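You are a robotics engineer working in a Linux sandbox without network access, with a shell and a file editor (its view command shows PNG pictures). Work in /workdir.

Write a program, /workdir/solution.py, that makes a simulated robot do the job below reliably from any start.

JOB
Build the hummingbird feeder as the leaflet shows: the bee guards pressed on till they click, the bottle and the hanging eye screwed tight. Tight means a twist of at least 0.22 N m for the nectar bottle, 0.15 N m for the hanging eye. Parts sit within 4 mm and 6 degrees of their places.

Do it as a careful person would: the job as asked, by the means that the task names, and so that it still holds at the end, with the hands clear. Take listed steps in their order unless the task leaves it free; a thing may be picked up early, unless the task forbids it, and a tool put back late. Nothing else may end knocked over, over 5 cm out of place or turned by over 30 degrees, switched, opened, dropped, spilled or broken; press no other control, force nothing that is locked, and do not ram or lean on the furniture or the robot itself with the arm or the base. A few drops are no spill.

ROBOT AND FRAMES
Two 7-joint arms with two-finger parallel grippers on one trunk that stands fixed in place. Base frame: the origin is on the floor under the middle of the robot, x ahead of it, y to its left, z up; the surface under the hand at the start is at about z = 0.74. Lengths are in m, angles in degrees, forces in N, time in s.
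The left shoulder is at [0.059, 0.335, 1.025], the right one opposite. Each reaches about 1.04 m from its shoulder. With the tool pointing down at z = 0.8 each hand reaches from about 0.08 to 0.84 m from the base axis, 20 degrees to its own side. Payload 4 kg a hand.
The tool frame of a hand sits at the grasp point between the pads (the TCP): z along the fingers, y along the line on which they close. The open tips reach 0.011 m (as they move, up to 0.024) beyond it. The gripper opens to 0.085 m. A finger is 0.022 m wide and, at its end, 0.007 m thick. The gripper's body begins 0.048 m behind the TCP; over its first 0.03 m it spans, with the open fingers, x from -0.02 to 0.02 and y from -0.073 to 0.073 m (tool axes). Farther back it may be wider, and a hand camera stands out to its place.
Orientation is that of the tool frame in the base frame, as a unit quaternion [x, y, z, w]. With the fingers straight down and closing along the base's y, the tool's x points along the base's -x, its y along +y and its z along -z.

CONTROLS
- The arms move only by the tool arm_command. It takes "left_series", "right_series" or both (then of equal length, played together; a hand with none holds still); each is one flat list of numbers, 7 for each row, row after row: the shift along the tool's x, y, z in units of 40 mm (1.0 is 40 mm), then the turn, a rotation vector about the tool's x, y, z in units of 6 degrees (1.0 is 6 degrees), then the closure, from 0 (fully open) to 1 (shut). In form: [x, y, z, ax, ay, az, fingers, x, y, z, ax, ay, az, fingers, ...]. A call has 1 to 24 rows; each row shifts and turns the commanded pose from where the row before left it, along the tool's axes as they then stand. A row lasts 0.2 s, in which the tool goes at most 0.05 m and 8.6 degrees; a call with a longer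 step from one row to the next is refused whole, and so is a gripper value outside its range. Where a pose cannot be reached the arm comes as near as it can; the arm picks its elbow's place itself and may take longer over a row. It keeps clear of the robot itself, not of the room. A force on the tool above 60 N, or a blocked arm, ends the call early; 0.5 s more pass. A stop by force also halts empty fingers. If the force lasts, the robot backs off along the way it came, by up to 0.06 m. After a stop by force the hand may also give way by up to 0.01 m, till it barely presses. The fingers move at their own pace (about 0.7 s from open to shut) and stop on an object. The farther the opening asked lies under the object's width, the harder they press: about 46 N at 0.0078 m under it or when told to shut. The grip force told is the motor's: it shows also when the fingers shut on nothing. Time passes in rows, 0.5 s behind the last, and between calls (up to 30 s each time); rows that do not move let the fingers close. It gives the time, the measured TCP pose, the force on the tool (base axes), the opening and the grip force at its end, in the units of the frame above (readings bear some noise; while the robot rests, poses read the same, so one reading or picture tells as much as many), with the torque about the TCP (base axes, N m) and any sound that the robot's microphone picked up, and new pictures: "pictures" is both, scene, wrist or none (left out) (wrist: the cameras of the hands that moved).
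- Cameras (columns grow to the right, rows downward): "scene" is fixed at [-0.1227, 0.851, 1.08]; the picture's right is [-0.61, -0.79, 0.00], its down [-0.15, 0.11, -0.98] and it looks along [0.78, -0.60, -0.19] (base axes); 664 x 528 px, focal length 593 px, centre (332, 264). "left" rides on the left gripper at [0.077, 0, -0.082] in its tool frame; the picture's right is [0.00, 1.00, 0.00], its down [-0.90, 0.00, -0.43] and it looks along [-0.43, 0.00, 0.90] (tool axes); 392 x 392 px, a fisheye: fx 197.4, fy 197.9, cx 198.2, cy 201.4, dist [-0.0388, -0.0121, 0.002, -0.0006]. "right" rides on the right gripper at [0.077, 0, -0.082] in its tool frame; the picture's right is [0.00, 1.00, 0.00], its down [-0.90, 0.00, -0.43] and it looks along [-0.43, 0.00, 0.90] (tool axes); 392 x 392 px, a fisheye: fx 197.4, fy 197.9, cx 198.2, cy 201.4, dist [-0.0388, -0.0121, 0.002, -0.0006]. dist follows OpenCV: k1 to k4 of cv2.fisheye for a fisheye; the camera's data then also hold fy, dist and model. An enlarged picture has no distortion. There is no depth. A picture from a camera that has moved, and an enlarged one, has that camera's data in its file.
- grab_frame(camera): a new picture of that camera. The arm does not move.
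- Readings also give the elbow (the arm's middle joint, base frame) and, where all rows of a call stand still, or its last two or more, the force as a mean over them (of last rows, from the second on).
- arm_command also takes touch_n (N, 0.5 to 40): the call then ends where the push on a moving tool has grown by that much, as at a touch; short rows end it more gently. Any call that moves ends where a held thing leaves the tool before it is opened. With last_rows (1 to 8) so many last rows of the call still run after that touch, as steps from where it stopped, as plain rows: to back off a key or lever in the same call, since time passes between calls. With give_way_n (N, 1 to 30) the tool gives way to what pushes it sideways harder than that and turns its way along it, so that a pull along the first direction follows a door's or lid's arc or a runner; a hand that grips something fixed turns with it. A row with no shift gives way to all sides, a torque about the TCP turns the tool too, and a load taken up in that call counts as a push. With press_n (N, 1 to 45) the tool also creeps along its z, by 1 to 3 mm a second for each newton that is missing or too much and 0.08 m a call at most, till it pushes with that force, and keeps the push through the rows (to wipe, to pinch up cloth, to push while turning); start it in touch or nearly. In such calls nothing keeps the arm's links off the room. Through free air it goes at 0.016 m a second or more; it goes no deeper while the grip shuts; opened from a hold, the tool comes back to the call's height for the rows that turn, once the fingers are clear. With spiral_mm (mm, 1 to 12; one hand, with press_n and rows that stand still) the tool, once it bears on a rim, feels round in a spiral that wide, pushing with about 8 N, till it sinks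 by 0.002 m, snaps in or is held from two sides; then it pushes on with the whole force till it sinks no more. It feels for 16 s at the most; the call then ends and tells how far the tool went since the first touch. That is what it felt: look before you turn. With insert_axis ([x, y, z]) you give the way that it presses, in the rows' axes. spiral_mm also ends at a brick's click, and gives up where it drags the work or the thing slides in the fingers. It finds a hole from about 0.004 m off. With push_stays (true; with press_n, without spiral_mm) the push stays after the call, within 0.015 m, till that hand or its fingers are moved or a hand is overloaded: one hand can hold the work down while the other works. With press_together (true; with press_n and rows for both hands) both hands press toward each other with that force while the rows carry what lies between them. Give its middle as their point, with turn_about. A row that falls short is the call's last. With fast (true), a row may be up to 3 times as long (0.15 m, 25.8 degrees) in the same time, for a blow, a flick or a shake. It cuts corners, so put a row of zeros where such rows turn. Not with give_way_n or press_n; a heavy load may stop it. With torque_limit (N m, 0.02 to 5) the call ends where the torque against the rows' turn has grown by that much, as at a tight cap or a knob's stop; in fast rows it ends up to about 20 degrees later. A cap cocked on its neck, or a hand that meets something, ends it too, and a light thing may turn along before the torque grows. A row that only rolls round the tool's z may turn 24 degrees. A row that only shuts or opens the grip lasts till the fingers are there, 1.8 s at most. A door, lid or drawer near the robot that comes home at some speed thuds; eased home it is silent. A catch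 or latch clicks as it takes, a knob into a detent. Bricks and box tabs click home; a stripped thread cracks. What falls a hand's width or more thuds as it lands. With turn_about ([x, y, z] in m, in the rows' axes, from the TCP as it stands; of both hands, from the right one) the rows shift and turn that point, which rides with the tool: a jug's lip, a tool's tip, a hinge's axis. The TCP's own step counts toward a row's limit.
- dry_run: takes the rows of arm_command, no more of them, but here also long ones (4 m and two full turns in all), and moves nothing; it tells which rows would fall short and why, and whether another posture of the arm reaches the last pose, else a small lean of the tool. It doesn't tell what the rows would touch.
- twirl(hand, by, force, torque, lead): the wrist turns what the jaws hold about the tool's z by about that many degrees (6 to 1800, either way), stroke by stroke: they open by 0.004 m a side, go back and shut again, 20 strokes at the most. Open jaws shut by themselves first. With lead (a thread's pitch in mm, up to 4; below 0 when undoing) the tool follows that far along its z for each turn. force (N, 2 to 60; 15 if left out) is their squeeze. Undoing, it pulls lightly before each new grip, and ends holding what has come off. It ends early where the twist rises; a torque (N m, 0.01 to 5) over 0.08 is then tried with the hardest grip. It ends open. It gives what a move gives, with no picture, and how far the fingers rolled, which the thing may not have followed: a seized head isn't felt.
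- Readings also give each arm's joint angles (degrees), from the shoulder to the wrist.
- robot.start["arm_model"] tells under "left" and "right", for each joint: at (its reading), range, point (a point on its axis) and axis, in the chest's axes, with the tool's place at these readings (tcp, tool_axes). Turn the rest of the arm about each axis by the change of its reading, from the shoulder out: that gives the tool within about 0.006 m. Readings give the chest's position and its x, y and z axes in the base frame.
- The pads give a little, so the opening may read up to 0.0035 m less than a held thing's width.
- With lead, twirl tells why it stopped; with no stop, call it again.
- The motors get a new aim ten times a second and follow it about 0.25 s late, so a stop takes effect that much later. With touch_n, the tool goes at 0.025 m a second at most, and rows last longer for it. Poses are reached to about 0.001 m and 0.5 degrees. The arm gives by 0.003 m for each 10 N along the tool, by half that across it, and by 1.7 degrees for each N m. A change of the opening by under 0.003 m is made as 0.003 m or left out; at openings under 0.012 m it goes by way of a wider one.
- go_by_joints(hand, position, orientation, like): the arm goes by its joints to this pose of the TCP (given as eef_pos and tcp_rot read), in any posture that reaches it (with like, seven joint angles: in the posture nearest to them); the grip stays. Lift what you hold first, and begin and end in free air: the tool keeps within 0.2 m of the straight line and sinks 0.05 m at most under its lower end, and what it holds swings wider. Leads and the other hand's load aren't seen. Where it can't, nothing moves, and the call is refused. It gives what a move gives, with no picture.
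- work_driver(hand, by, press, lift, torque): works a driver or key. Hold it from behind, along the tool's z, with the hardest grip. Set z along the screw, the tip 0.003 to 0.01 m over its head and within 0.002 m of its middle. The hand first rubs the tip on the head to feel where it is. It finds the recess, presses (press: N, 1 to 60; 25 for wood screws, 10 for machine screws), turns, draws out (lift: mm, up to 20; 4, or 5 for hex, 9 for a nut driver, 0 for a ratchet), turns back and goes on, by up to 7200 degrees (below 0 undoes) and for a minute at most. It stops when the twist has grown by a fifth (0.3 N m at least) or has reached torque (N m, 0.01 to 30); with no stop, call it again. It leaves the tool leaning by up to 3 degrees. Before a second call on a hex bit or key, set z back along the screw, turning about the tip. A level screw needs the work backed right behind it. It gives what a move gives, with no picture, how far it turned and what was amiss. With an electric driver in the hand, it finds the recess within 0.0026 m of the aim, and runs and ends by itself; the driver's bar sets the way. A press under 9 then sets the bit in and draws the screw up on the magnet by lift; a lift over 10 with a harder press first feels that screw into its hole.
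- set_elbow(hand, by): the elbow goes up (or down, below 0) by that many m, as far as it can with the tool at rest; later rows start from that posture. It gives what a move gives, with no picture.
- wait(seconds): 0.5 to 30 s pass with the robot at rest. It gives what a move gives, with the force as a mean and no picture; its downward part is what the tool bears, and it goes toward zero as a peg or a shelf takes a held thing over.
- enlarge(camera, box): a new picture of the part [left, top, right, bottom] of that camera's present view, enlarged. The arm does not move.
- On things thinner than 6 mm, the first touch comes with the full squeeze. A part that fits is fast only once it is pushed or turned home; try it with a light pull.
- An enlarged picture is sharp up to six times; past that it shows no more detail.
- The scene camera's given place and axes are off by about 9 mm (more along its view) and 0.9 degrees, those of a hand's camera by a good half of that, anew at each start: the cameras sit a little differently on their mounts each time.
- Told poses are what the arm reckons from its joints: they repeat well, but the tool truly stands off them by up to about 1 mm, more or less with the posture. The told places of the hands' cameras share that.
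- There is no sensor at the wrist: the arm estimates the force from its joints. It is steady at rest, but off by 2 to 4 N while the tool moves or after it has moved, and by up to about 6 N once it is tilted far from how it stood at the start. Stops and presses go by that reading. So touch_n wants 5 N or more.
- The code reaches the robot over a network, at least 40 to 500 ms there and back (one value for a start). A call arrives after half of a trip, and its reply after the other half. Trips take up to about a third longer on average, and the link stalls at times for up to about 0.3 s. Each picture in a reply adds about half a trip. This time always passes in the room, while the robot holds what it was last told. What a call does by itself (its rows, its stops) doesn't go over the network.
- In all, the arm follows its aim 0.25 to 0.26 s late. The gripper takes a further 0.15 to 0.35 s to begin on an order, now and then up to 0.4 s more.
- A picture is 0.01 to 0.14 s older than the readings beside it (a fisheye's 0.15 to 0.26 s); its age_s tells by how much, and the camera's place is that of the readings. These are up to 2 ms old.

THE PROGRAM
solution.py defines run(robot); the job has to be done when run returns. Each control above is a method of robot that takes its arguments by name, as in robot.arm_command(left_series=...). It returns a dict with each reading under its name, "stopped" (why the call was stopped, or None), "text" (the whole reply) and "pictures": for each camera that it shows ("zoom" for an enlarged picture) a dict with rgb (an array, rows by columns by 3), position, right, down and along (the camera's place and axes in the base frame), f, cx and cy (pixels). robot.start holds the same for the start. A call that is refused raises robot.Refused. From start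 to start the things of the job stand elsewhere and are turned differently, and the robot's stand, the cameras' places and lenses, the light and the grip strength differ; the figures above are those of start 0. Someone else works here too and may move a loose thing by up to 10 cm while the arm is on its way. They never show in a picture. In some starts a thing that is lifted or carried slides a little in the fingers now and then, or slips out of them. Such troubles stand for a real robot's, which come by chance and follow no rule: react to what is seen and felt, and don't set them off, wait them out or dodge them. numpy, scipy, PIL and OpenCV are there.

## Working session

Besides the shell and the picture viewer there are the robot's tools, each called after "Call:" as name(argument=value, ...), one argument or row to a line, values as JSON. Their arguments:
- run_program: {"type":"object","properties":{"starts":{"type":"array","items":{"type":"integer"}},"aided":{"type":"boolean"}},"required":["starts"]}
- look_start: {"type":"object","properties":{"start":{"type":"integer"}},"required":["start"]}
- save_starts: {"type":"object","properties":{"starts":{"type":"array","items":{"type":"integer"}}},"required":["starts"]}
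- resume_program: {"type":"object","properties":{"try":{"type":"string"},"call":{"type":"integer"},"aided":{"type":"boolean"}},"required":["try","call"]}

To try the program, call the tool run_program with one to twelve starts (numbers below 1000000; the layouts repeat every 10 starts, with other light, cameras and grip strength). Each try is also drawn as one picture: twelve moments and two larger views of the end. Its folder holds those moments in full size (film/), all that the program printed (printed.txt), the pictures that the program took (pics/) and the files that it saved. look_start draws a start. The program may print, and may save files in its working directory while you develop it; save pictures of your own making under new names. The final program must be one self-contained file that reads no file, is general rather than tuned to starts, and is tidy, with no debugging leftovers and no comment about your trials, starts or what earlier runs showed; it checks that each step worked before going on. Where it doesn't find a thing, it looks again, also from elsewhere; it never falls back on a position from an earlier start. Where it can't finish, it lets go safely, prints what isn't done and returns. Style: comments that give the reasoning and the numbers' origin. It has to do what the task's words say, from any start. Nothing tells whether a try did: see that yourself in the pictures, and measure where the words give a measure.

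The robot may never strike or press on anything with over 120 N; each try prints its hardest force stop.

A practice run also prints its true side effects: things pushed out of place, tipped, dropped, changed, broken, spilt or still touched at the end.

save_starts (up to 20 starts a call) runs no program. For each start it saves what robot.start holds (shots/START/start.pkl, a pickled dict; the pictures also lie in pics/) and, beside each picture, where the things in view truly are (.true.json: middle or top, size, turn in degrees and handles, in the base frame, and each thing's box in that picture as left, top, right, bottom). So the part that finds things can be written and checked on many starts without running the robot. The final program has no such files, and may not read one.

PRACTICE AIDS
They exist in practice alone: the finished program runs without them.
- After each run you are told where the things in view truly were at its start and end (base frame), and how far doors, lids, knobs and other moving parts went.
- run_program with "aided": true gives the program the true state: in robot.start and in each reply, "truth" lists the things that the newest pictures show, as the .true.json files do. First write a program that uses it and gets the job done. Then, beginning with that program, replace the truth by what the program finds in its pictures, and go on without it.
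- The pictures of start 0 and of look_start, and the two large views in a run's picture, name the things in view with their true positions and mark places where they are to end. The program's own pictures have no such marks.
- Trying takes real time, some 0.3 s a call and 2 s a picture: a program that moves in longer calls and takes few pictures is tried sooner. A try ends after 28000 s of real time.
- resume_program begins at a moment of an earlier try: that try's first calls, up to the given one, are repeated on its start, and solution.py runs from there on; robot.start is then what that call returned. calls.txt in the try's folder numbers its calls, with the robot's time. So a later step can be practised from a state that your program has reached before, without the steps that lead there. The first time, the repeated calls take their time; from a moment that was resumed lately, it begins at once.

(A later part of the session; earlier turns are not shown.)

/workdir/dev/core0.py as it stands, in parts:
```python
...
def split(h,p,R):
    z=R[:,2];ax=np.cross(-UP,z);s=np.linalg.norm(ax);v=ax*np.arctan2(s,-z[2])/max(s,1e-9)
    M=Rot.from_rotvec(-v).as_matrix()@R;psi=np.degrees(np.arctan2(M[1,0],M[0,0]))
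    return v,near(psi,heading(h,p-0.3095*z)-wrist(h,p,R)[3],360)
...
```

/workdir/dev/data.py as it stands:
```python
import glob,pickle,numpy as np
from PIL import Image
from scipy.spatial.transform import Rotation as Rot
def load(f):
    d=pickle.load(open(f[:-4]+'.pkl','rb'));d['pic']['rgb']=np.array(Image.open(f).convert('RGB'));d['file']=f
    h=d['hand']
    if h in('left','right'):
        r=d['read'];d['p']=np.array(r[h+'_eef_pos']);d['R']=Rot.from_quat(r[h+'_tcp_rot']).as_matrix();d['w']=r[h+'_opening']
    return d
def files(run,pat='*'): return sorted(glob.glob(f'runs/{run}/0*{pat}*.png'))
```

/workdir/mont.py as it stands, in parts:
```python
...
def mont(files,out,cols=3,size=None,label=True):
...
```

View /tmp/m1.png

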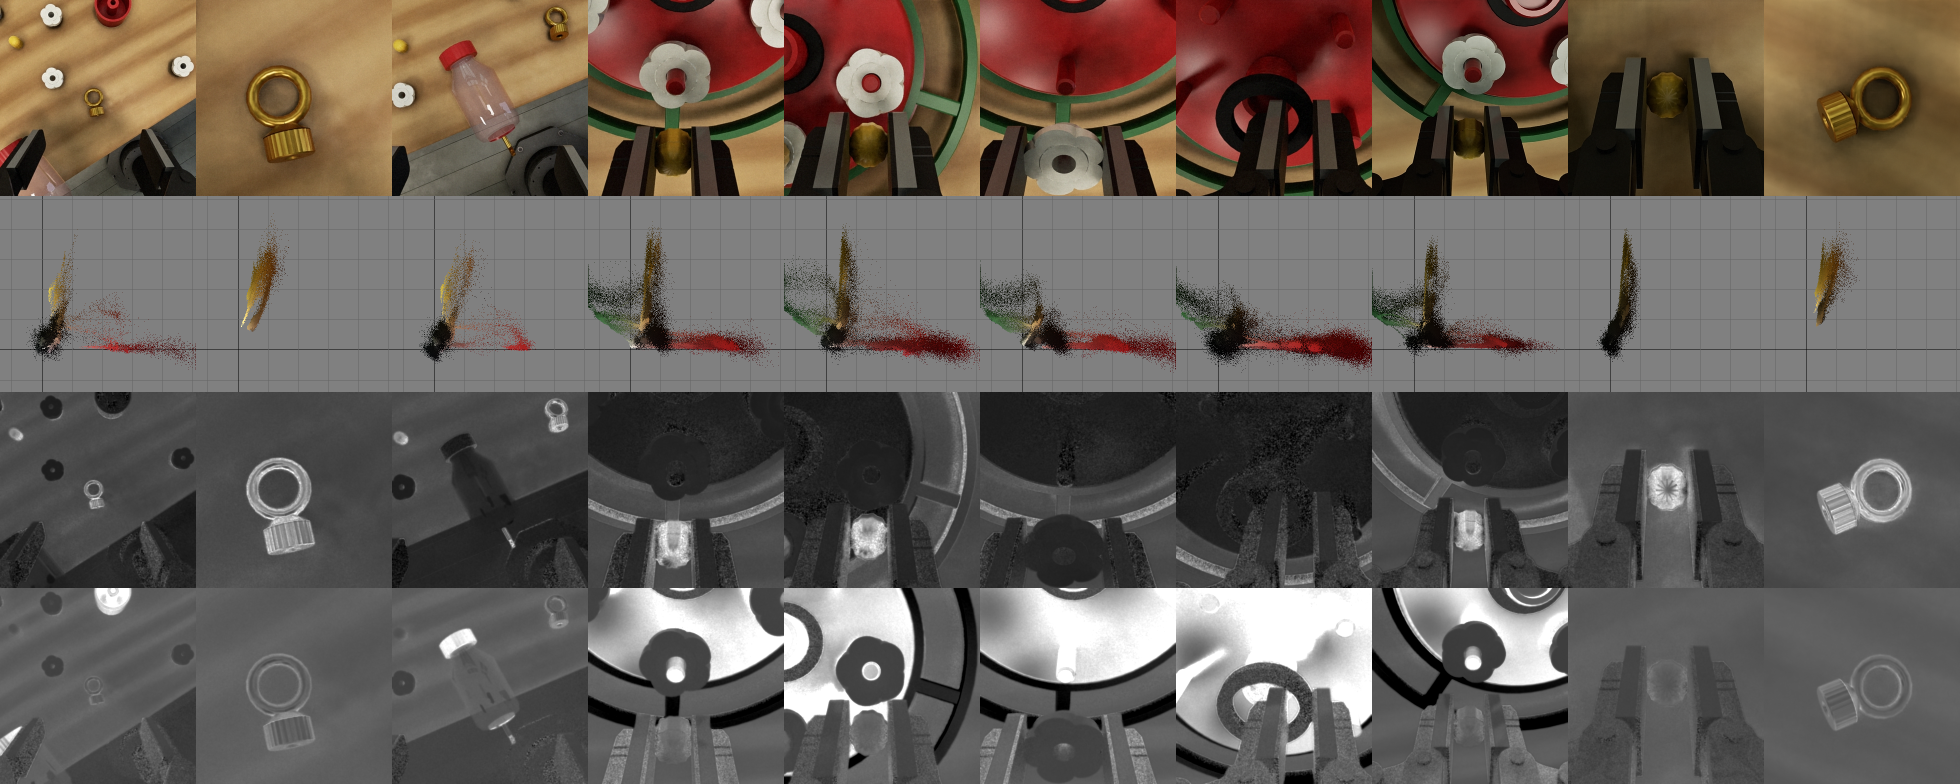

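```bash
mkdir -p /workdir/src && cd /workdir && cat > src/1_base.py <<'EOF'
"""Builds the hummingbird feeder in the leaflet's order.

The hand cameras find each part by its colour and fit its outline to it. The
part in the fingers and the place it goes to are measured in the same picture,
and every step is checked by eye or by feel before the next one begins.
Lengths are in m and angles in degrees, unless marked as mm.
"""
from dataclasses import dataclass, field

import cv2
import numpy as np
from scipy.spatial.transform import Rotation

MM = 1e-3
UP = np.array([0.0, 0.0, 1.0])
FLAT = np.array([1.0, 1.0, 0.0])


class Trouble(Exception):
    """A step did not go as planned; the job looks again and retries it."""


# ---------------------------------------------------------------- geometry

def spin(vector):
    """Rotation matrix of a rotation vector in degrees."""
    return cv2.Rodrigues(np.radians(np.asarray(vector, float)))[0]


def turn_of(R):
    """Rotation vector of a rotation matrix, in degrees."""
    return np.degrees(Rotation.from_matrix(R).as_rotvec())


def level(azimuth):
    """The level unit vector with that azimuth."""
    return np.array([np.cos(np.radians(azimuth)), np.sin(np.radians(azimuth)), 0.0])


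def azimuth(vector):
    return np.degrees(np.arctan2(vector[1], vector[0]))


def nearest(angle, to, period=360):
    """The angle plus that multiple of the period which brings it nearest to another."""
    return to + (angle - to + period / 2) % period - period / 2


def apart(a, b):
    """Distance as seen from above."""
    return float(np.hypot(a[0] - b[0], a[1] - b[1]))


def ramp(value, low, high):
    return np.clip((value - low) / (high - low), 0, 1)


@dataclass
class Pose:
    p: np.ndarray
    R: np.ndarray = field(default_factory=lambda: np.eye(3))

    def __matmul__(self, other):
        return Pose(self.p + self.R @ other.p, self.R @ other.R)

    def __add__(self, shift):
        return Pose(self.p + shift, self.R)

    def __call__(self, points):
        return np.asarray(points) @ self.R.T + self.p

    def inverse(self):
        return Pose(-self.R.T @ self.p, self.R.T)

    def nudged(self, step):
        """Shifted by step[:3] and turned about its own origin by step[3:6], both in base axes."""
        return Pose(self.p + step[:3], spin(step[3:6]) @ self.R)

    @property
    def axis(self):
        return self.R[:, 2]

    @property
    def lean(self):
        """Angle between its z and the vertical."""
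        return float(np.degrees(np.arccos(np.clip(self.R[2, 2], -1, 1))))

    @property
    def yaw(self):
        return azimuth(self.R[:, 0])


EOF
cat > src/2_shapes.py <<'EOF'
# ------------------------------------------------------------------ shapes
# Sizes in mm, measured on close pictures of the parts. A part's frame has its
# origin in the middle of its foot and z along its axis, as it sits on the feeder.

def lathe(profile, at=(0, 0), sides=24):
    """Corners of a convex turned solid; the profile holds (radius, height) pairs."""
    angles = np.arange(sides) * 2 * np.pi / sides
    return np.array([[at[0] + r * np.cos(a), at[1] + r * np.sin(a), z]
                     for r, z in profile for a in angles]) * MM


def hoop(section, sides=32):
    """A ring with that cross-section, cut into convex wedges."""
    rims = lathe(section, sides=sides).reshape(len(section), sides, 3)
    return [np.vstack([rims[:, k - 1], rims[:, k]]) for k in range(sides)]


def box(xs, ys, zs):
    return np.array([[x, y, z] for x in xs for y in ys for z in zs]) * MM


def tube(radius, middle, height):
    """Cross-section of a round tube, for hoop()."""
    return [(middle + radius * np.cos(a), height + radius * np.sin(a)) for a in np.arange(12) * np.pi / 6]


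def fives(radius):
    """Five places on a circle, the first one on the x axis."""
    return [radius * level(72 * k)[:2] for k in range(5)]


@dataclass
class Shape:
    solids: dict                                  # colour -> convex solids of that colour
    creases: list = field(default_factory=list)   # (x, y, z, radius): rims that show only by their shading
    period: float = 0                             # it looks the same after this turn; 0 if it is round


POST_CIRCLE, POST_RADIUS, POST_TOP = 46.0, 4.0, 54.0
DECK, NECK_TOP = 30.0, 50.0
P = dict(dp=8.3, rp=7.7, zp=9.5, zt=14, rh=4.65, g0=8, g1=7, g2=6.5, g3=12, g4=3.5, g5=15)


def flower(P=P):
    return Shape({'white': [lathe([(9.6, 0), (9.6, P['zt'])])]
                  + [lathe([(P['rp'], P['zp']), (P['rp'], P['zt'])], at) for at in fives(P['dp'])]},
                 [(0, 0, P['zt'], P['rh'])], 72)


FLOWER = flower()
EOF
cat > src/3_vision.py <<'EOF'
# ------------------------------------------------------------------ vision

class View:
    """One picture of a hand camera, with the camera's corrected place."""

    def __init__(self, picture, tool, opening, mount, cast):
        self.picture, self.tool, self.opening = picture, tool, opening
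        self.size = np.array(picture['rgb'].shape[1::-1])
        self.focal = np.array([picture['f'], picture.get('fy', picture['f'])])
        self.middle = np.array([picture['cx'], picture['cy']])
        self.lens = picture['dist'] if picture.get('model') == 'fisheye' else None
        self.mount(mount)
        self.smooth = cv2.GaussianBlur(picture['rgb'].astype(np.float32), (0, 0), 0.8)
        # Ratios of the channels hardly change in the hand's shadow. The 4 keeps noise in the dark small.
        log = np.log(self.smooth + 4)
        self.redness = log[..., 0] - log[..., 1] - cast[0]
        self.yellowness = log[..., 1] - log[..., 2] - cast[1]
        self.tints = {}
        self.hidden = np.zeros(self.size[::-1], np.uint8)

    def mount(self, error):
        """Corrects the told place of the camera by a shift and a turn in the tool's axes."""
        told = np.array([self.picture[name] for name in ('right', 'down', 'along')])
        self.eye = self.picture['position'] + self.tool.R @ error[:3]
        self.axes = told @ spin(self.tool.R @ error[3:]).T

    def project(self, points):
        d = (np.asarray(points) - self.eye) @ self.axes.T
        if self.lens is None:
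            return d[..., :2] / np.maximum(d[..., 2:], 0.005) * self.focal + self.middle
        side = np.linalg.norm(d[..., :2], axis=-1, keepdims=True) + 1e-12
        angle = np.arctan2(side, d[..., 2:])
        bent = angle * np.polyval([*self.lens[::-1], 1], angle ** 2)
        return d[..., :2] / side * bent * self.focal + self.middle

    def meet(self, pixels, height):
        """Where the rays through these pixels of an enlargement reach that height."""
        flat = (np.asarray(pixels, float) - self.middle) / self.focal
        rays = flat @ self.axes[:2] + self.axes[2]
        return self.eye + rays * (height - self.eye[2]) / np.minimum(rays[..., 2:], -1e-3)

    def scale(self, point):
        """Pixels per metre at that point."""
        step = self.project([point, point + self.axes[0] * MM, point + self.axes[1] * MM])
        return float(np.linalg.norm(step[1:] - step[0], axis=1).mean() / MM)

    def tint(self, colour):
        """How well each pixel fits that colour, from 0 to 1."""
        if colour not in self.tints:
            # (redness, yellowness): wood (0.21, 0.48), white (0.05, 0.1), red (over 0.8, 0.05),
            # yellow and brass (0.3, over 1), green (under -0.2, 0.4), the bottle's wall (0.3, 0.15).
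            a, b = self.redness, self.yellowness
            red, blue = self.smooth[..., 0], self.smooth[..., 2]
            self.tints[colour] = {
                'red': lambda: ramp(a - 0.4 * b, 0.15, 0.65),
                'yellow': lambda: ramp(b + 1.5 * np.minimum(a, 0), 0.6, 1.1),
                'green': lambda: ramp(a, 0.12, -0.18),
                'white': lambda: ramp(np.hypot(a - 0.05, b - 0.08), 0.42, 0.16) * ramp(blue, 25, 45),
                'black': lambda: ramp(np.abs(red - blue), 30, 10) * ramp(red, 110, 70),
                'clear': lambda: ramp(b, 0.40, 0.22) * ramp(a, 0.08, 0.2),
                'wood': lambda: ramp(np.hypot(a - 0.22, (b - 0.52) * 0.8), 0.24, 0.14),
                'shade': lambda: np.log(self.smooth.sum(axis=2) + 30) / 0.15,
            }[colour]().astype(np.float32)
        return self.tints[colour]

    def paint(self, solids, pose, grow=0):
        """Mask of the solids at that pose, grown by so many pixels."""
        mask = np.zeros_like(self.hidden)
        for solid in solids:
            hull = cv2.convexHull(np.clip(self.project(pose(solid)) * 16, -1e5, 1e5).astype(np.int32))
            cv2.fillConvexPoly(mask, hull, 1, shift=4)
        return cv2.dilate(mask, np.ones((2 * grow + 1,) * 2, np.uint8)) if grow else mask

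    def sees(self, pixels):
        """Whether these pixels lie in the picture and are not hidden by the hand."""
        inside = np.all((pixels > 2) & (pixels < self.size - 3), axis=-1)
        return inside & (pick(self.hidden, pixels) == 0)


def pick(image, pixels):
    """The image's values at the nearest pixels."""
    column = np.clip(np.rint(pixels[..., 0]).astype(int), 0, image.shape[1] - 1)
    row = np.clip(np.rint(pixels[..., 1]).astype(int), 0, image.shape[0] - 1)
    return image[row, column]


@dataclass
class Contour:
    colour: str
    points: np.ndarray     # in the part's frame
    pixels: np.ndarray
    normals: np.ndarray    # in the picture, pointing out of the part

    def __getitem__(self, keep):
        return Contour(self.colour, self.points[keep], self.pixels[keep], self.normals[keep])


def outline(view, shape, pose, spacing=4.0):
    """The visible silhouette of each colour of the shape, and its creases, as points about so many pixels apart."""
    groups = [(colour, solids, True) for colour, solids in shape.solids.items()]
    if shape.creases:
        groups.append(('shade', [lathe([(r, z)], (x, y), 32) for x, y, z, r in shape.creases], False))
    contours = []
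    for colour, solids, merge in groups:
        ends = []
        for solid in solids:
            order = cv2.convexHull(view.project(pose(solid)).astype(np.float32), returnPoints=False)[:, 0]
            ends.append(np.stack([solid[order], solid[np.roll(order, -1)]], axis=1))
        ends = np.concatenate(ends)
        sides = np.diff(view.project(pose(ends)), axis=1)[:, 0]
        length = np.clip(np.linalg.norm(sides, axis=1), 1e-6, 500)
        run = np.cumsum(length)
        along = np.arange(spacing / 2, run[-1], spacing)
        side = np.searchsorted(run, along)
        share = ((run[side] - along) / length[side])[:, None]
        points = ends[side, 0] * share + ends[side, 1] * (1 - share)
        normals = sides[side, ::-1] * [1, -1] / length[side, None]
        contour = Contour(colour, points, view.project(pose(points)), normals)
        keep = view.sees(contour.pixels)
        if merge and len(solids) > 1:
            keep &= pick(view.paint(solids, pose), contour.pixels + 1.6 * normals) == 0
        if keep.any():
            contours.append(contour[keep])
    return contours


def drop(view, contour, pixels, gap):
    """How clearly the contour's colour ends at these pixels, from 0 to 1; a crease counts either way round."""
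    tint, step = view.tint(contour.colour), gap * contour.normals[:, None]
    change = pick(tint, pixels - step) - pick(tint, pixels + step)
    return np.clip(np.abs(change) if contour.colour == 'shade' else change, 0, 1)


def slide(view, contours, reach):
    """The shift in the picture, up to so many pixels, at which the contours fit best, and how well."""
    gap = max(1.5, reach / 10)
    steps = np.arange(-int(reach / gap), int(reach / gap) + 1) * gap
    shifts = np.stack(np.meshgrid(steps, steps), axis=-1).reshape(-1, 2)
    every = max(1, sum(len(c.pixels) for c in contours) // 150)
    thin = [c[::every] for c in contours]
    score = np.concatenate([drop(view, c, c.pixels[:, None] + shifts, gap) for c in thin]).mean(axis=0)
    best = np.argmax(score - 0.02 * np.linalg.norm(shifts, axis=1) / max(reach, 1))
    return shifts[best], score[best]


def find_edges(view, contour, reach):
    """For each contour point: how far along its normal the nearest clear edge lies, and how clear it is."""
    steps = np.arange(-np.ceil(reach) - 2, np.ceil(reach) + 3)
    where = (contour.pixels[:, None] + steps[:, None] * contour.normals[:, None]).astype(np.float32)
    profile = cv2.remap(view.tint(contour.colour), where[..., 0], where[..., 1], cv2.INTER_LINEAR,
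                        borderMode=cv2.BORDER_REPLICATE)
    fall, steps = profile[:, :-2] - profile[:, 2:], steps[1:-1]
    if contour.colour == 'shade':
        fall = np.abs(fall)
    peak = (fall[:, 1:-1] >= fall[:, :-2]) & (fall[:, 1:-1] >= fall[:, 2:])
    best = 1 + np.argmax(peak * np.minimum(fall[:, 1:-1], 1) * np.exp(-0.5 * (steps[1:-1] / reach) ** 2), axis=1)
    left, top, right = (fall[np.arange(len(fall)), best + k] for k in (-1, 0, 1))
    offset = steps[best] + np.clip(0.5 * (right - left) / np.maximum(2 * top - left - right, 1e-3), -1, 1)
    return offset, ramp(top, 0.12, 0.45) * (top >= np.maximum(left, right))


@dataclass
class Edges:
    """Edges found in one view, with the points of the shape that they belong to."""
    view: View
    points: np.ndarray
    pixels: np.ndarray
    normals: np.ndarray
    weight: np.ndarray

    def miss(self, pose):
        """Pixels by which each edge lies outside the shape at that pose."""
        return np.sum((self.pixels - self.view.project(pose(self.points))) * self.normals, axis=1)


def gather(view, contours, found):
    """Joins the contours with the (offset, weight) found for each."""
    return Edges(view, np.concatenate([c.points for c in contours]),
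                 np.concatenate([c.pixels + offset[:, None] * c.normals for c, (offset, _) in zip(contours, found)]),
                 np.concatenate([c.normals for c in contours]), np.concatenate([weight for _, weight in found]))


def settle(miss, weight, spread, start, tolerance):
    """Robust least squares: the values near zero, within their spreads, for which miss(values) is least.

    Neighbouring edge points err together, so all of them count as 25 readings good to half a pixel.
    """
    values, free = np.array(start, float), np.flatnonzero(spread)
    base = miss(values)
    slopes = np.stack([(miss(values + 0.01 * spread * (np.arange(len(spread)) == k)) - base) / 0.01
                       for k in free], axis=1)
    change = np.zeros(len(free))
    for round_ in range(5):
        left = base + slopes @ change
        trust = weight / (1 + (left / (tolerance * (3 if round_ < 2 else 1))) ** 2) ** 2 * 100 / len(weight)
        change = np.linalg.solve(slopes.T @ (slopes * trust[:, None]) + np.eye(len(free)),
                                 -slopes.T @ (base * trust) - values[free] / spread[free])
    values[free] += change * spread[free]
    return values


@dataclass
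class Fit:
    pose: Pose
    support: float = 0.0   # share of the visible outline on which an edge was found
    seen: int = 0          # points of the outline that are in view
    edges: Edges = None


def fit(view, shape, guess, reach, turns=(0,), spread=None):
    """Fits the shape to the picture, up to reach from the guess and trying these turns about the vertical.

    spread tells how freely it may shift and turn (base axes). By default it keeps its height and lean.
    """
    if spread is None:
        spread = [0.02, 0.02, 0, 0, 0, 15 if shape.period or guess.lean > 20 else 0]
    spread = np.append(spread, 0.7)   # last: pixels by which blur fattens the whole outline
    scale = view.scale(guess.p)
    tried = []
    for turn in turns:
        pose = Pose(guess.p, spin(UP * turn) @ guess.R)
        contours = outline(view, shape, pose, 6.0)
        if contours:
            tried.append((*slide(view, contours, reach * scale), pose, contours))
    if not tried:
        return Fit(guess)
    shift, _, start, contours = max(tried, key=lambda entry: entry[1])
    edges = gather(view, contours, [(c.normals @ shift, np.ones(len(c.pixels))) for c in contours])
    values = np.zeros(7)
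    for search in (None, max(3.0, reach * scale / 5), 3.0, 2.0):
        if search:
            contours = outline(view, shape, start.nudged(values))
            if not contours:
                return Fit(guess)
            edges = gather(view, contours, [find_edges(view, c, search) for c in contours])
        values = settle(lambda v: edges.miss(start.nudged(v)) - v[6], edges.weight, spread, values,
                        search / 2 if search else 100)
    pose = start.nudged(values)
    close = np.abs(edges.miss(pose) - values[6]) < max(1.2, 0.35 * MM * scale)
    return Fit(pose, float(np.mean(close * edges.weight)), len(close), edges)


def calibrate(sightings, pose, mount):
    """The camera's mount error and the part's pose that explain the edges in all views of one upright part."""
    # The mounts are off by some 5 mm and half a degree; the part's height is known to a few mm.
    spread = np.array([0.006] * 3 + [0.7] * 3 + [0.02, 0.02, 0.005, 0, 0, 10, 0.7])

    def miss(values):
        for edges in sightings:
            edges.view.mount(values[:6])
        return np.concatenate([edges.miss(pose.nudged(values[6:12])) - values[12] for edges in sightings])

    weight = np.concatenate([edges.weight for edges in sightings]) * len(sightings)
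    values = np.append(mount, np.zeros(7))
    for tolerance in (100, 3, 1):
        values = settle(miss, weight, spread, values, tolerance)
    return values[:6], pose.nudged(values[6:12]), float(np.median(np.abs(miss(values))))


EOF
cat > dev/vt.py <<'EOF'
import sys;sys.path.insert(0,'/workdir/dev')
from data import *
exec(''.join(open(f).read() for f in sorted(glob.glob('/workdir/src/[123]_*.py'))))
import time
def mkview(f,mount=np.zeros(6),cast=(0,0)):
    d=load(f);v=View(d['pic'],Pose(d['p'],d['R']),d['w'],np.array(mount),cast);v.d=d;return v
def truthof(v,name):
    T=[t for t in v.d['truth'] if t['name']==name]
    return min(T,key=lambda t:np.linalg.norm(v.project(np.array(t['centre']))-196))
def draw(v,items,k=2,text=''):
    im=cv2.resize(v.picture['rgb'],None,fx=k,fy=k,interpolation=cv2.INTER_CUBIC)
    hid=cv2.resize(v.hidden,None,fx=k,fy=k,interpolation=cv2.INTER_NEAREST)
    cs,_=cv2.findContours(hid,cv2.RETR_LIST,cv2.CHAIN_APPROX_NONE);cv2.drawContours(im,cs,-1,(255,0,255),1)
    for shape,pose in items:
        for c in outline(v,shape,pose,3.0):
            for u in c.pixels: cv2.circle(im,tuple(int(x) for x in (u+0.5)*k*16-8),12,(0,255,255) if c.colour!='shade' else (0,120,255),-1,cv2.LINE_AA,4)
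    cv2.putText(im,text,(4,18),0,0.3*k,(255,255,255),1)
    return im
def sheet(ims,cols,out='/tmp/m1.png',w=None):
    if w: ims=[cv2.resize(i,(w,w),interpolation=cv2.INTER_AREA) for i in ims]
    ims=list(ims)
    while len(ims)%cols: ims.append(np.zeros_like(ims[0]))
    Image.fromarray(np.vstack([np.hstack(ims[i:i+cols]) for i in range(0,len(ims),cols)])).save(out)
EOF
cat > dev/t_cal.py <<'EOF'
from vt import *
import pickle
M={};ims=[]
for s in range(40,50):
    for h in('right','left'):
        V=[mkview(f) for f in files(f'011_start{s}','cal')];V=[v for v in V if v.d['hand']==h]
        if len(V)<3: continue
        t=truthof(V[0],'feeder flower');g=Pose(np.array(t['centre'])*FLAT+UP*0.74);t0=time.time()
        F=[fit(v,FLOWER,g,0.014,range(0,72,12)) for v in V];t1=time.time()
        m,pose,res=calibrate([f.edges for f in F],F[0].pose,np.zeros(6))
        F=[fit(v,FLOWER,pose,0.002) for v in V]
        m,pose,res=calibrate([f.edges for f in F],pose,m);M[s,h]=m
        F=[fit(v,FLOWER,pose,0.002) for v in V]
        print(s,h,len(V),(m[:3]*1e3).round(1),m[3:].round(2),'pos',((pose.p-g.p)*1e3).round(1),'yaw',round(nearest(pose.yaw-t['yaw'],0,72),1),'res %.2f'%res,'sup',[round(f.support,2) for f in F],'dev',[round(apart(f.pose.p,pose.p)*1e3,2) for f in F],'%.2fs'%(t1-t0))
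        if s in(44,46): ims+=[draw(v,[(FLOWER,pose)]) for v in V[:2]]
sheet(ims,4,w=480);pickle.dump(M,open('/tmp/mounts.pkl','wb'))
EOF
python3 dev/t_cal.py
```

```text
40 right 4 [ -0.1 -11.3   2.4] [ 0.14 -0.22 -0.37] pos [-0.6  2.2  2.3] yaw -17.5 res 1.11 sup [0.57, 0.59, 0.55, 0.6] dev [0.02, 0.02, 0.03, 0.01] 0.22s
41 right 5 [-2.9 -1.2  2.6] [-0.82 -0.56 -0.49] pos [-0.5 -0.7  2.9] yaw -17.1 res 1.14 sup [0.62, 0.63, 0.62, 0.62, 0.6] dev [0.32, 0.14, 0.36, 0.17, 0.17] 0.27s
41 left 5 [ 0.8 -1.2  5.5] [ 0.67 -0.14 -0.39] pos [-0.2  0.6  0.3] yaw -18.7 res 1.25 sup [0.61, 0.61, 0.61, 0.63, 0.56] dev [0.33, 0.15, 0.22, 0.15, 0.06] 0.28s
42 right 4 [ 5.1  0.2 -1. ] [-0.73 -0.77 -0.28] pos [-0.2 -0.7  3.4] yaw -17.5 res 1.12 sup [0.58, 0.6, 0.63, 0.63] dev [0.1, 0.21, 0.07, 0.06] 0.22s
42 left 4 [ 0.8 -2.1  5.9] [-0.62 -0.41 -0.08] pos [-0.  -0.8  2.3] yaw -17.9 res 1.19 sup [0.57, 0.55, 0.6, 0.57] dev [0.04, 0.06, 0.02, 0.09] 0.21s
43 right 4 [-0.3 -6.5  6.7] [-0.31  0.47 -0.48] pos [ 1.1  0.8 -1.3] yaw -26.2 res 0.94 sup [0.5, 0.47, 0.47, 0.5] dev [0.08, 0.19, 0.15, 0.04] 0.21s
43 left 4 [-6.2  0.7  6.7] [ 1.   -0.38 -0.19] pos [-0.4 -0.5  1.1] yaw -4.1 res 0.85 sup [0.49, 0.48, 0.5, 0.47] dev [0.03, 0.01, 0.0, 0.02] 0.21s
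44 right 4 [-1.5 -0.8  1.5] [-0.78 -0.66 -0.96] pos [1.3 1.  0.4] yaw -17.2 res 1.41 sup [0.53, 0.61, 0.62, 0.58] dev [0.16, 0.13, 0.15, 0.04] 0.22s
44 left 4 [2.5 4.5 4.9] [-0.15  0.2  -0.31] pos [-0.3 -0.   1.1] yaw -20.8 res 1.36 sup [0.59, 0.59, 0.67, 0.6] dev [0.21, 0.2, 0.21, 0.12] 0.22s
45 right 5 [-5.6 -1.9  2.8] [-0.16 -0.39  0.33] pos [ 0.3 -1.4  0.3] yaw -18.8 res 1.18 sup [0.61, 0.6, 0.6, 0.65, 0.55] dev [0.33, 0.18, 0.18, 0.16, 0.27] 0.28s
45 left 5 [ 1.3  1.  -2.8] [-0.02  0.34  0.85] pos [-0.4  1.  -0.1] yaw -17.5 res 1.79 sup [0.52, 0.56, 0.56, 0.52, 0.36] dev [0.05, 0.26, 0.06, 0.45, 0.3] 0.27s
46 right 4 [ 5.5 -2.3 -0.2] [-0.21 -0.39  0.41] pos [ 1.4 -1.1 -0.3] yaw -18.4 res 1.07 sup [0.6, 0.6, 0.66, 0.61] dev [0.06, 0.04, 0.04, 0.02] 0.22s
46 left 5 [  6.3  -2.4 -11.7] [-0.23  0.35 -0.28] pos [ 0.4 -0.   0.7] yaw -17.8 res 1.25 sup [0.61, 0.66, 0.63, 0.61, 0.5] dev [0.09, 0.21, 0.07, 0.24, 0.3] 0.27s
47 right 5 [ 1.  -0.3  0.7] [-0.08  0.59  0.02] pos [-0.  -0.6  0.4] yaw -18.1 res 1.13 sup [0.61, 0.62, 0.58, 0.66, 0.68] dev [0.13, 0.16, 0.1, 0.05, 0.09] 0.26s
47 left 5 [-3.5  1.7  1.8] [-0.34 -0.45  0.32] pos [ 0.  -0.6  0.9] yaw -17.9 res 1.46 sup [0.55, 0.56, 0.55, 0.5, 0.43] dev [0.06, 0.17, 0.06, 0.3, 0.04] 0.27s
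48 right 4 [-2.6 -3.8  4.7] [-0.77  0.69 -0.81] pos [-0.4  1.   3.1] yaw -16.1 res 1.12 sup [0.63, 0.63, 0.66, 0.67] dev [0.07, 0.05, 0.11, 0.1] 0.22s
49 right 5 [ 5.3 -6.6 -4.7] [-0.58 -0.38 -0.66] pos [ 0.9 -0.1  1.5] yaw -18.2 res 1.23 sup [0.57, 0.55, 0.59, 0.6, 0.52] dev [0.08, 0.23, 0.05, 0.03, 0.25] 0.27s
```

View /tmp/m1.png

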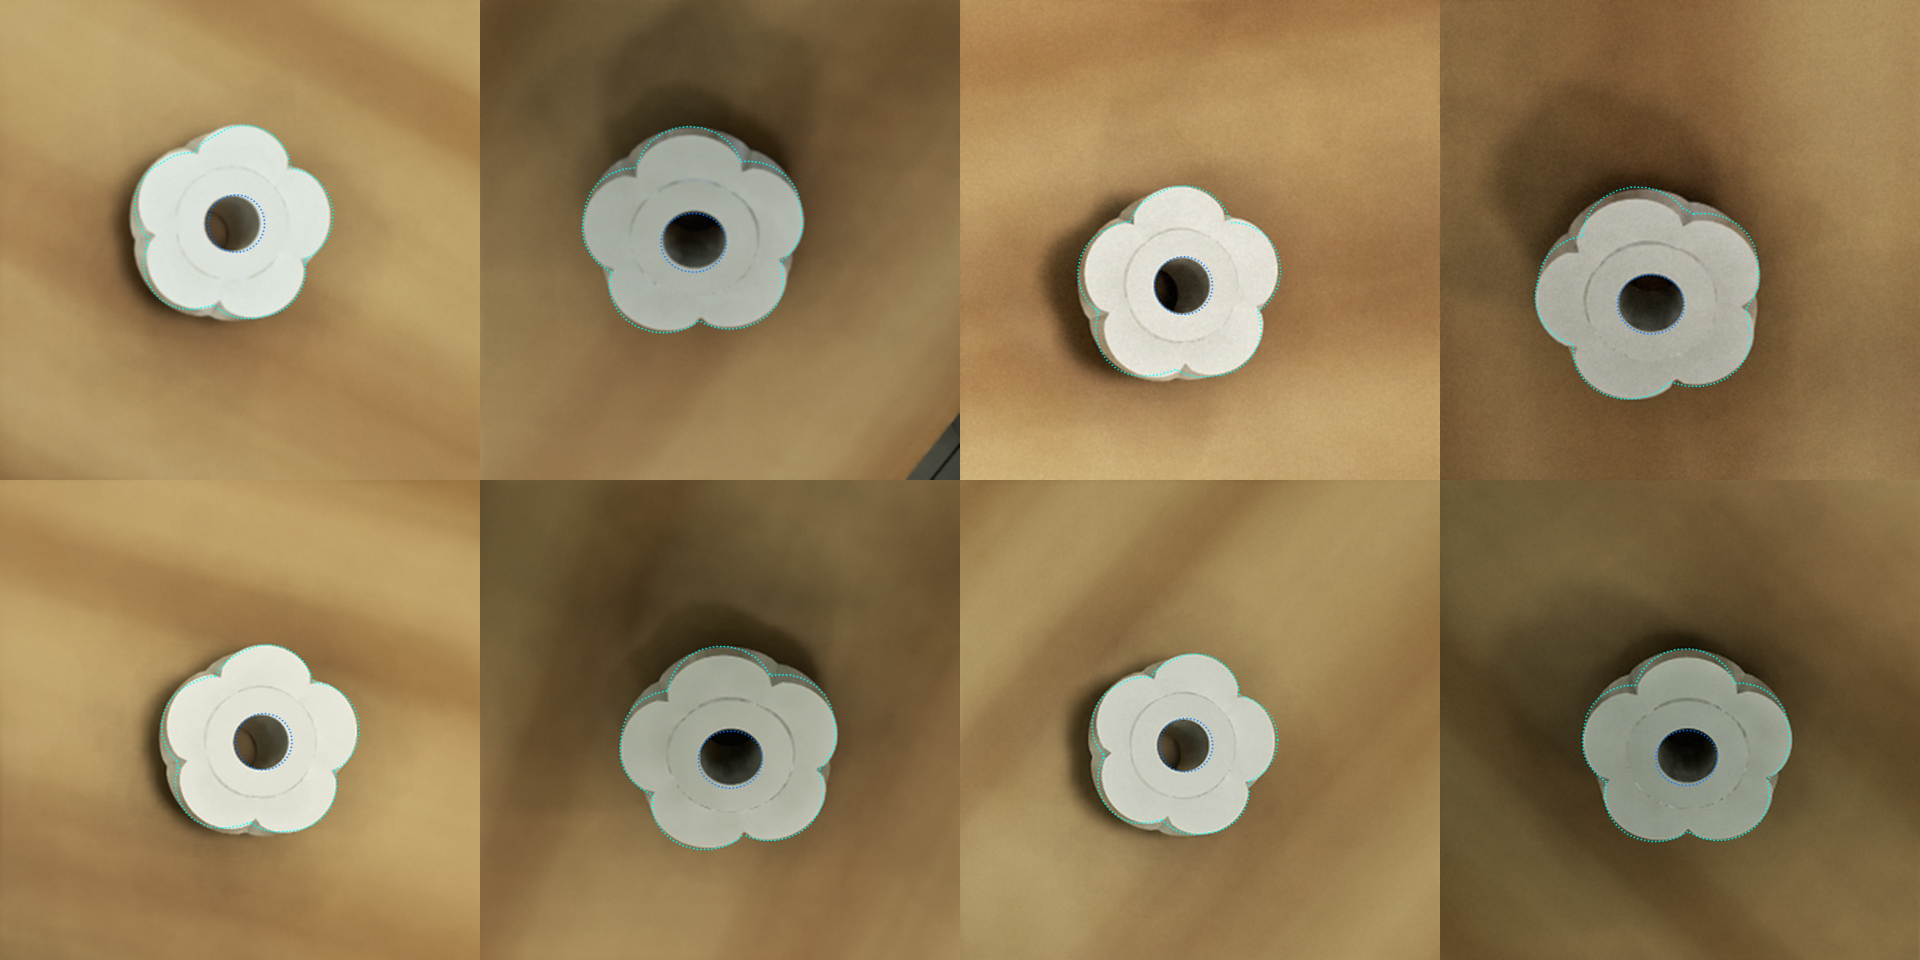

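```bash
cd /workdir && python3 - <<'EOF'
import glob,mont
F=['runs/011_start44/010_top ant moat.png','runs/002_start6/flower.png','runs/002_start6/guard.png','runs/002_start6/base.png','runs/002_start6/eye.png','runs/002_start6/bottle.png','runs/002_start6/ring.png']
F+=glob.glob('runs/010_start20/*moat*.png')[:0]+sorted(glob.glob('runs/010_start0/*_hold.png'))+sorted(glob.glob('runs/011_start41/*top ant*.png'))
G=sorted(glob.glob('runs/00[89]_*/*moat_over.png'))[:1]+sorted(glob.glob('runs/00[89]_*/*moat_on.png'))[:1]+sorted(glob.glob('runs/00[89]_*/*eye_over.png'))[:1]
mont.mont(F+G,'/tmp/m1.png',4,480)
print(len(glob.glob('runs/*/*eye*.png')),sorted(set(f.split('/')[1] for f in glob.glob('runs/*/*eye_over.png'))))
EOF
```

```text
90 ['009_start0', '009_start10', '009_start20', '009_start30', '010_start20', '010_start30']
```

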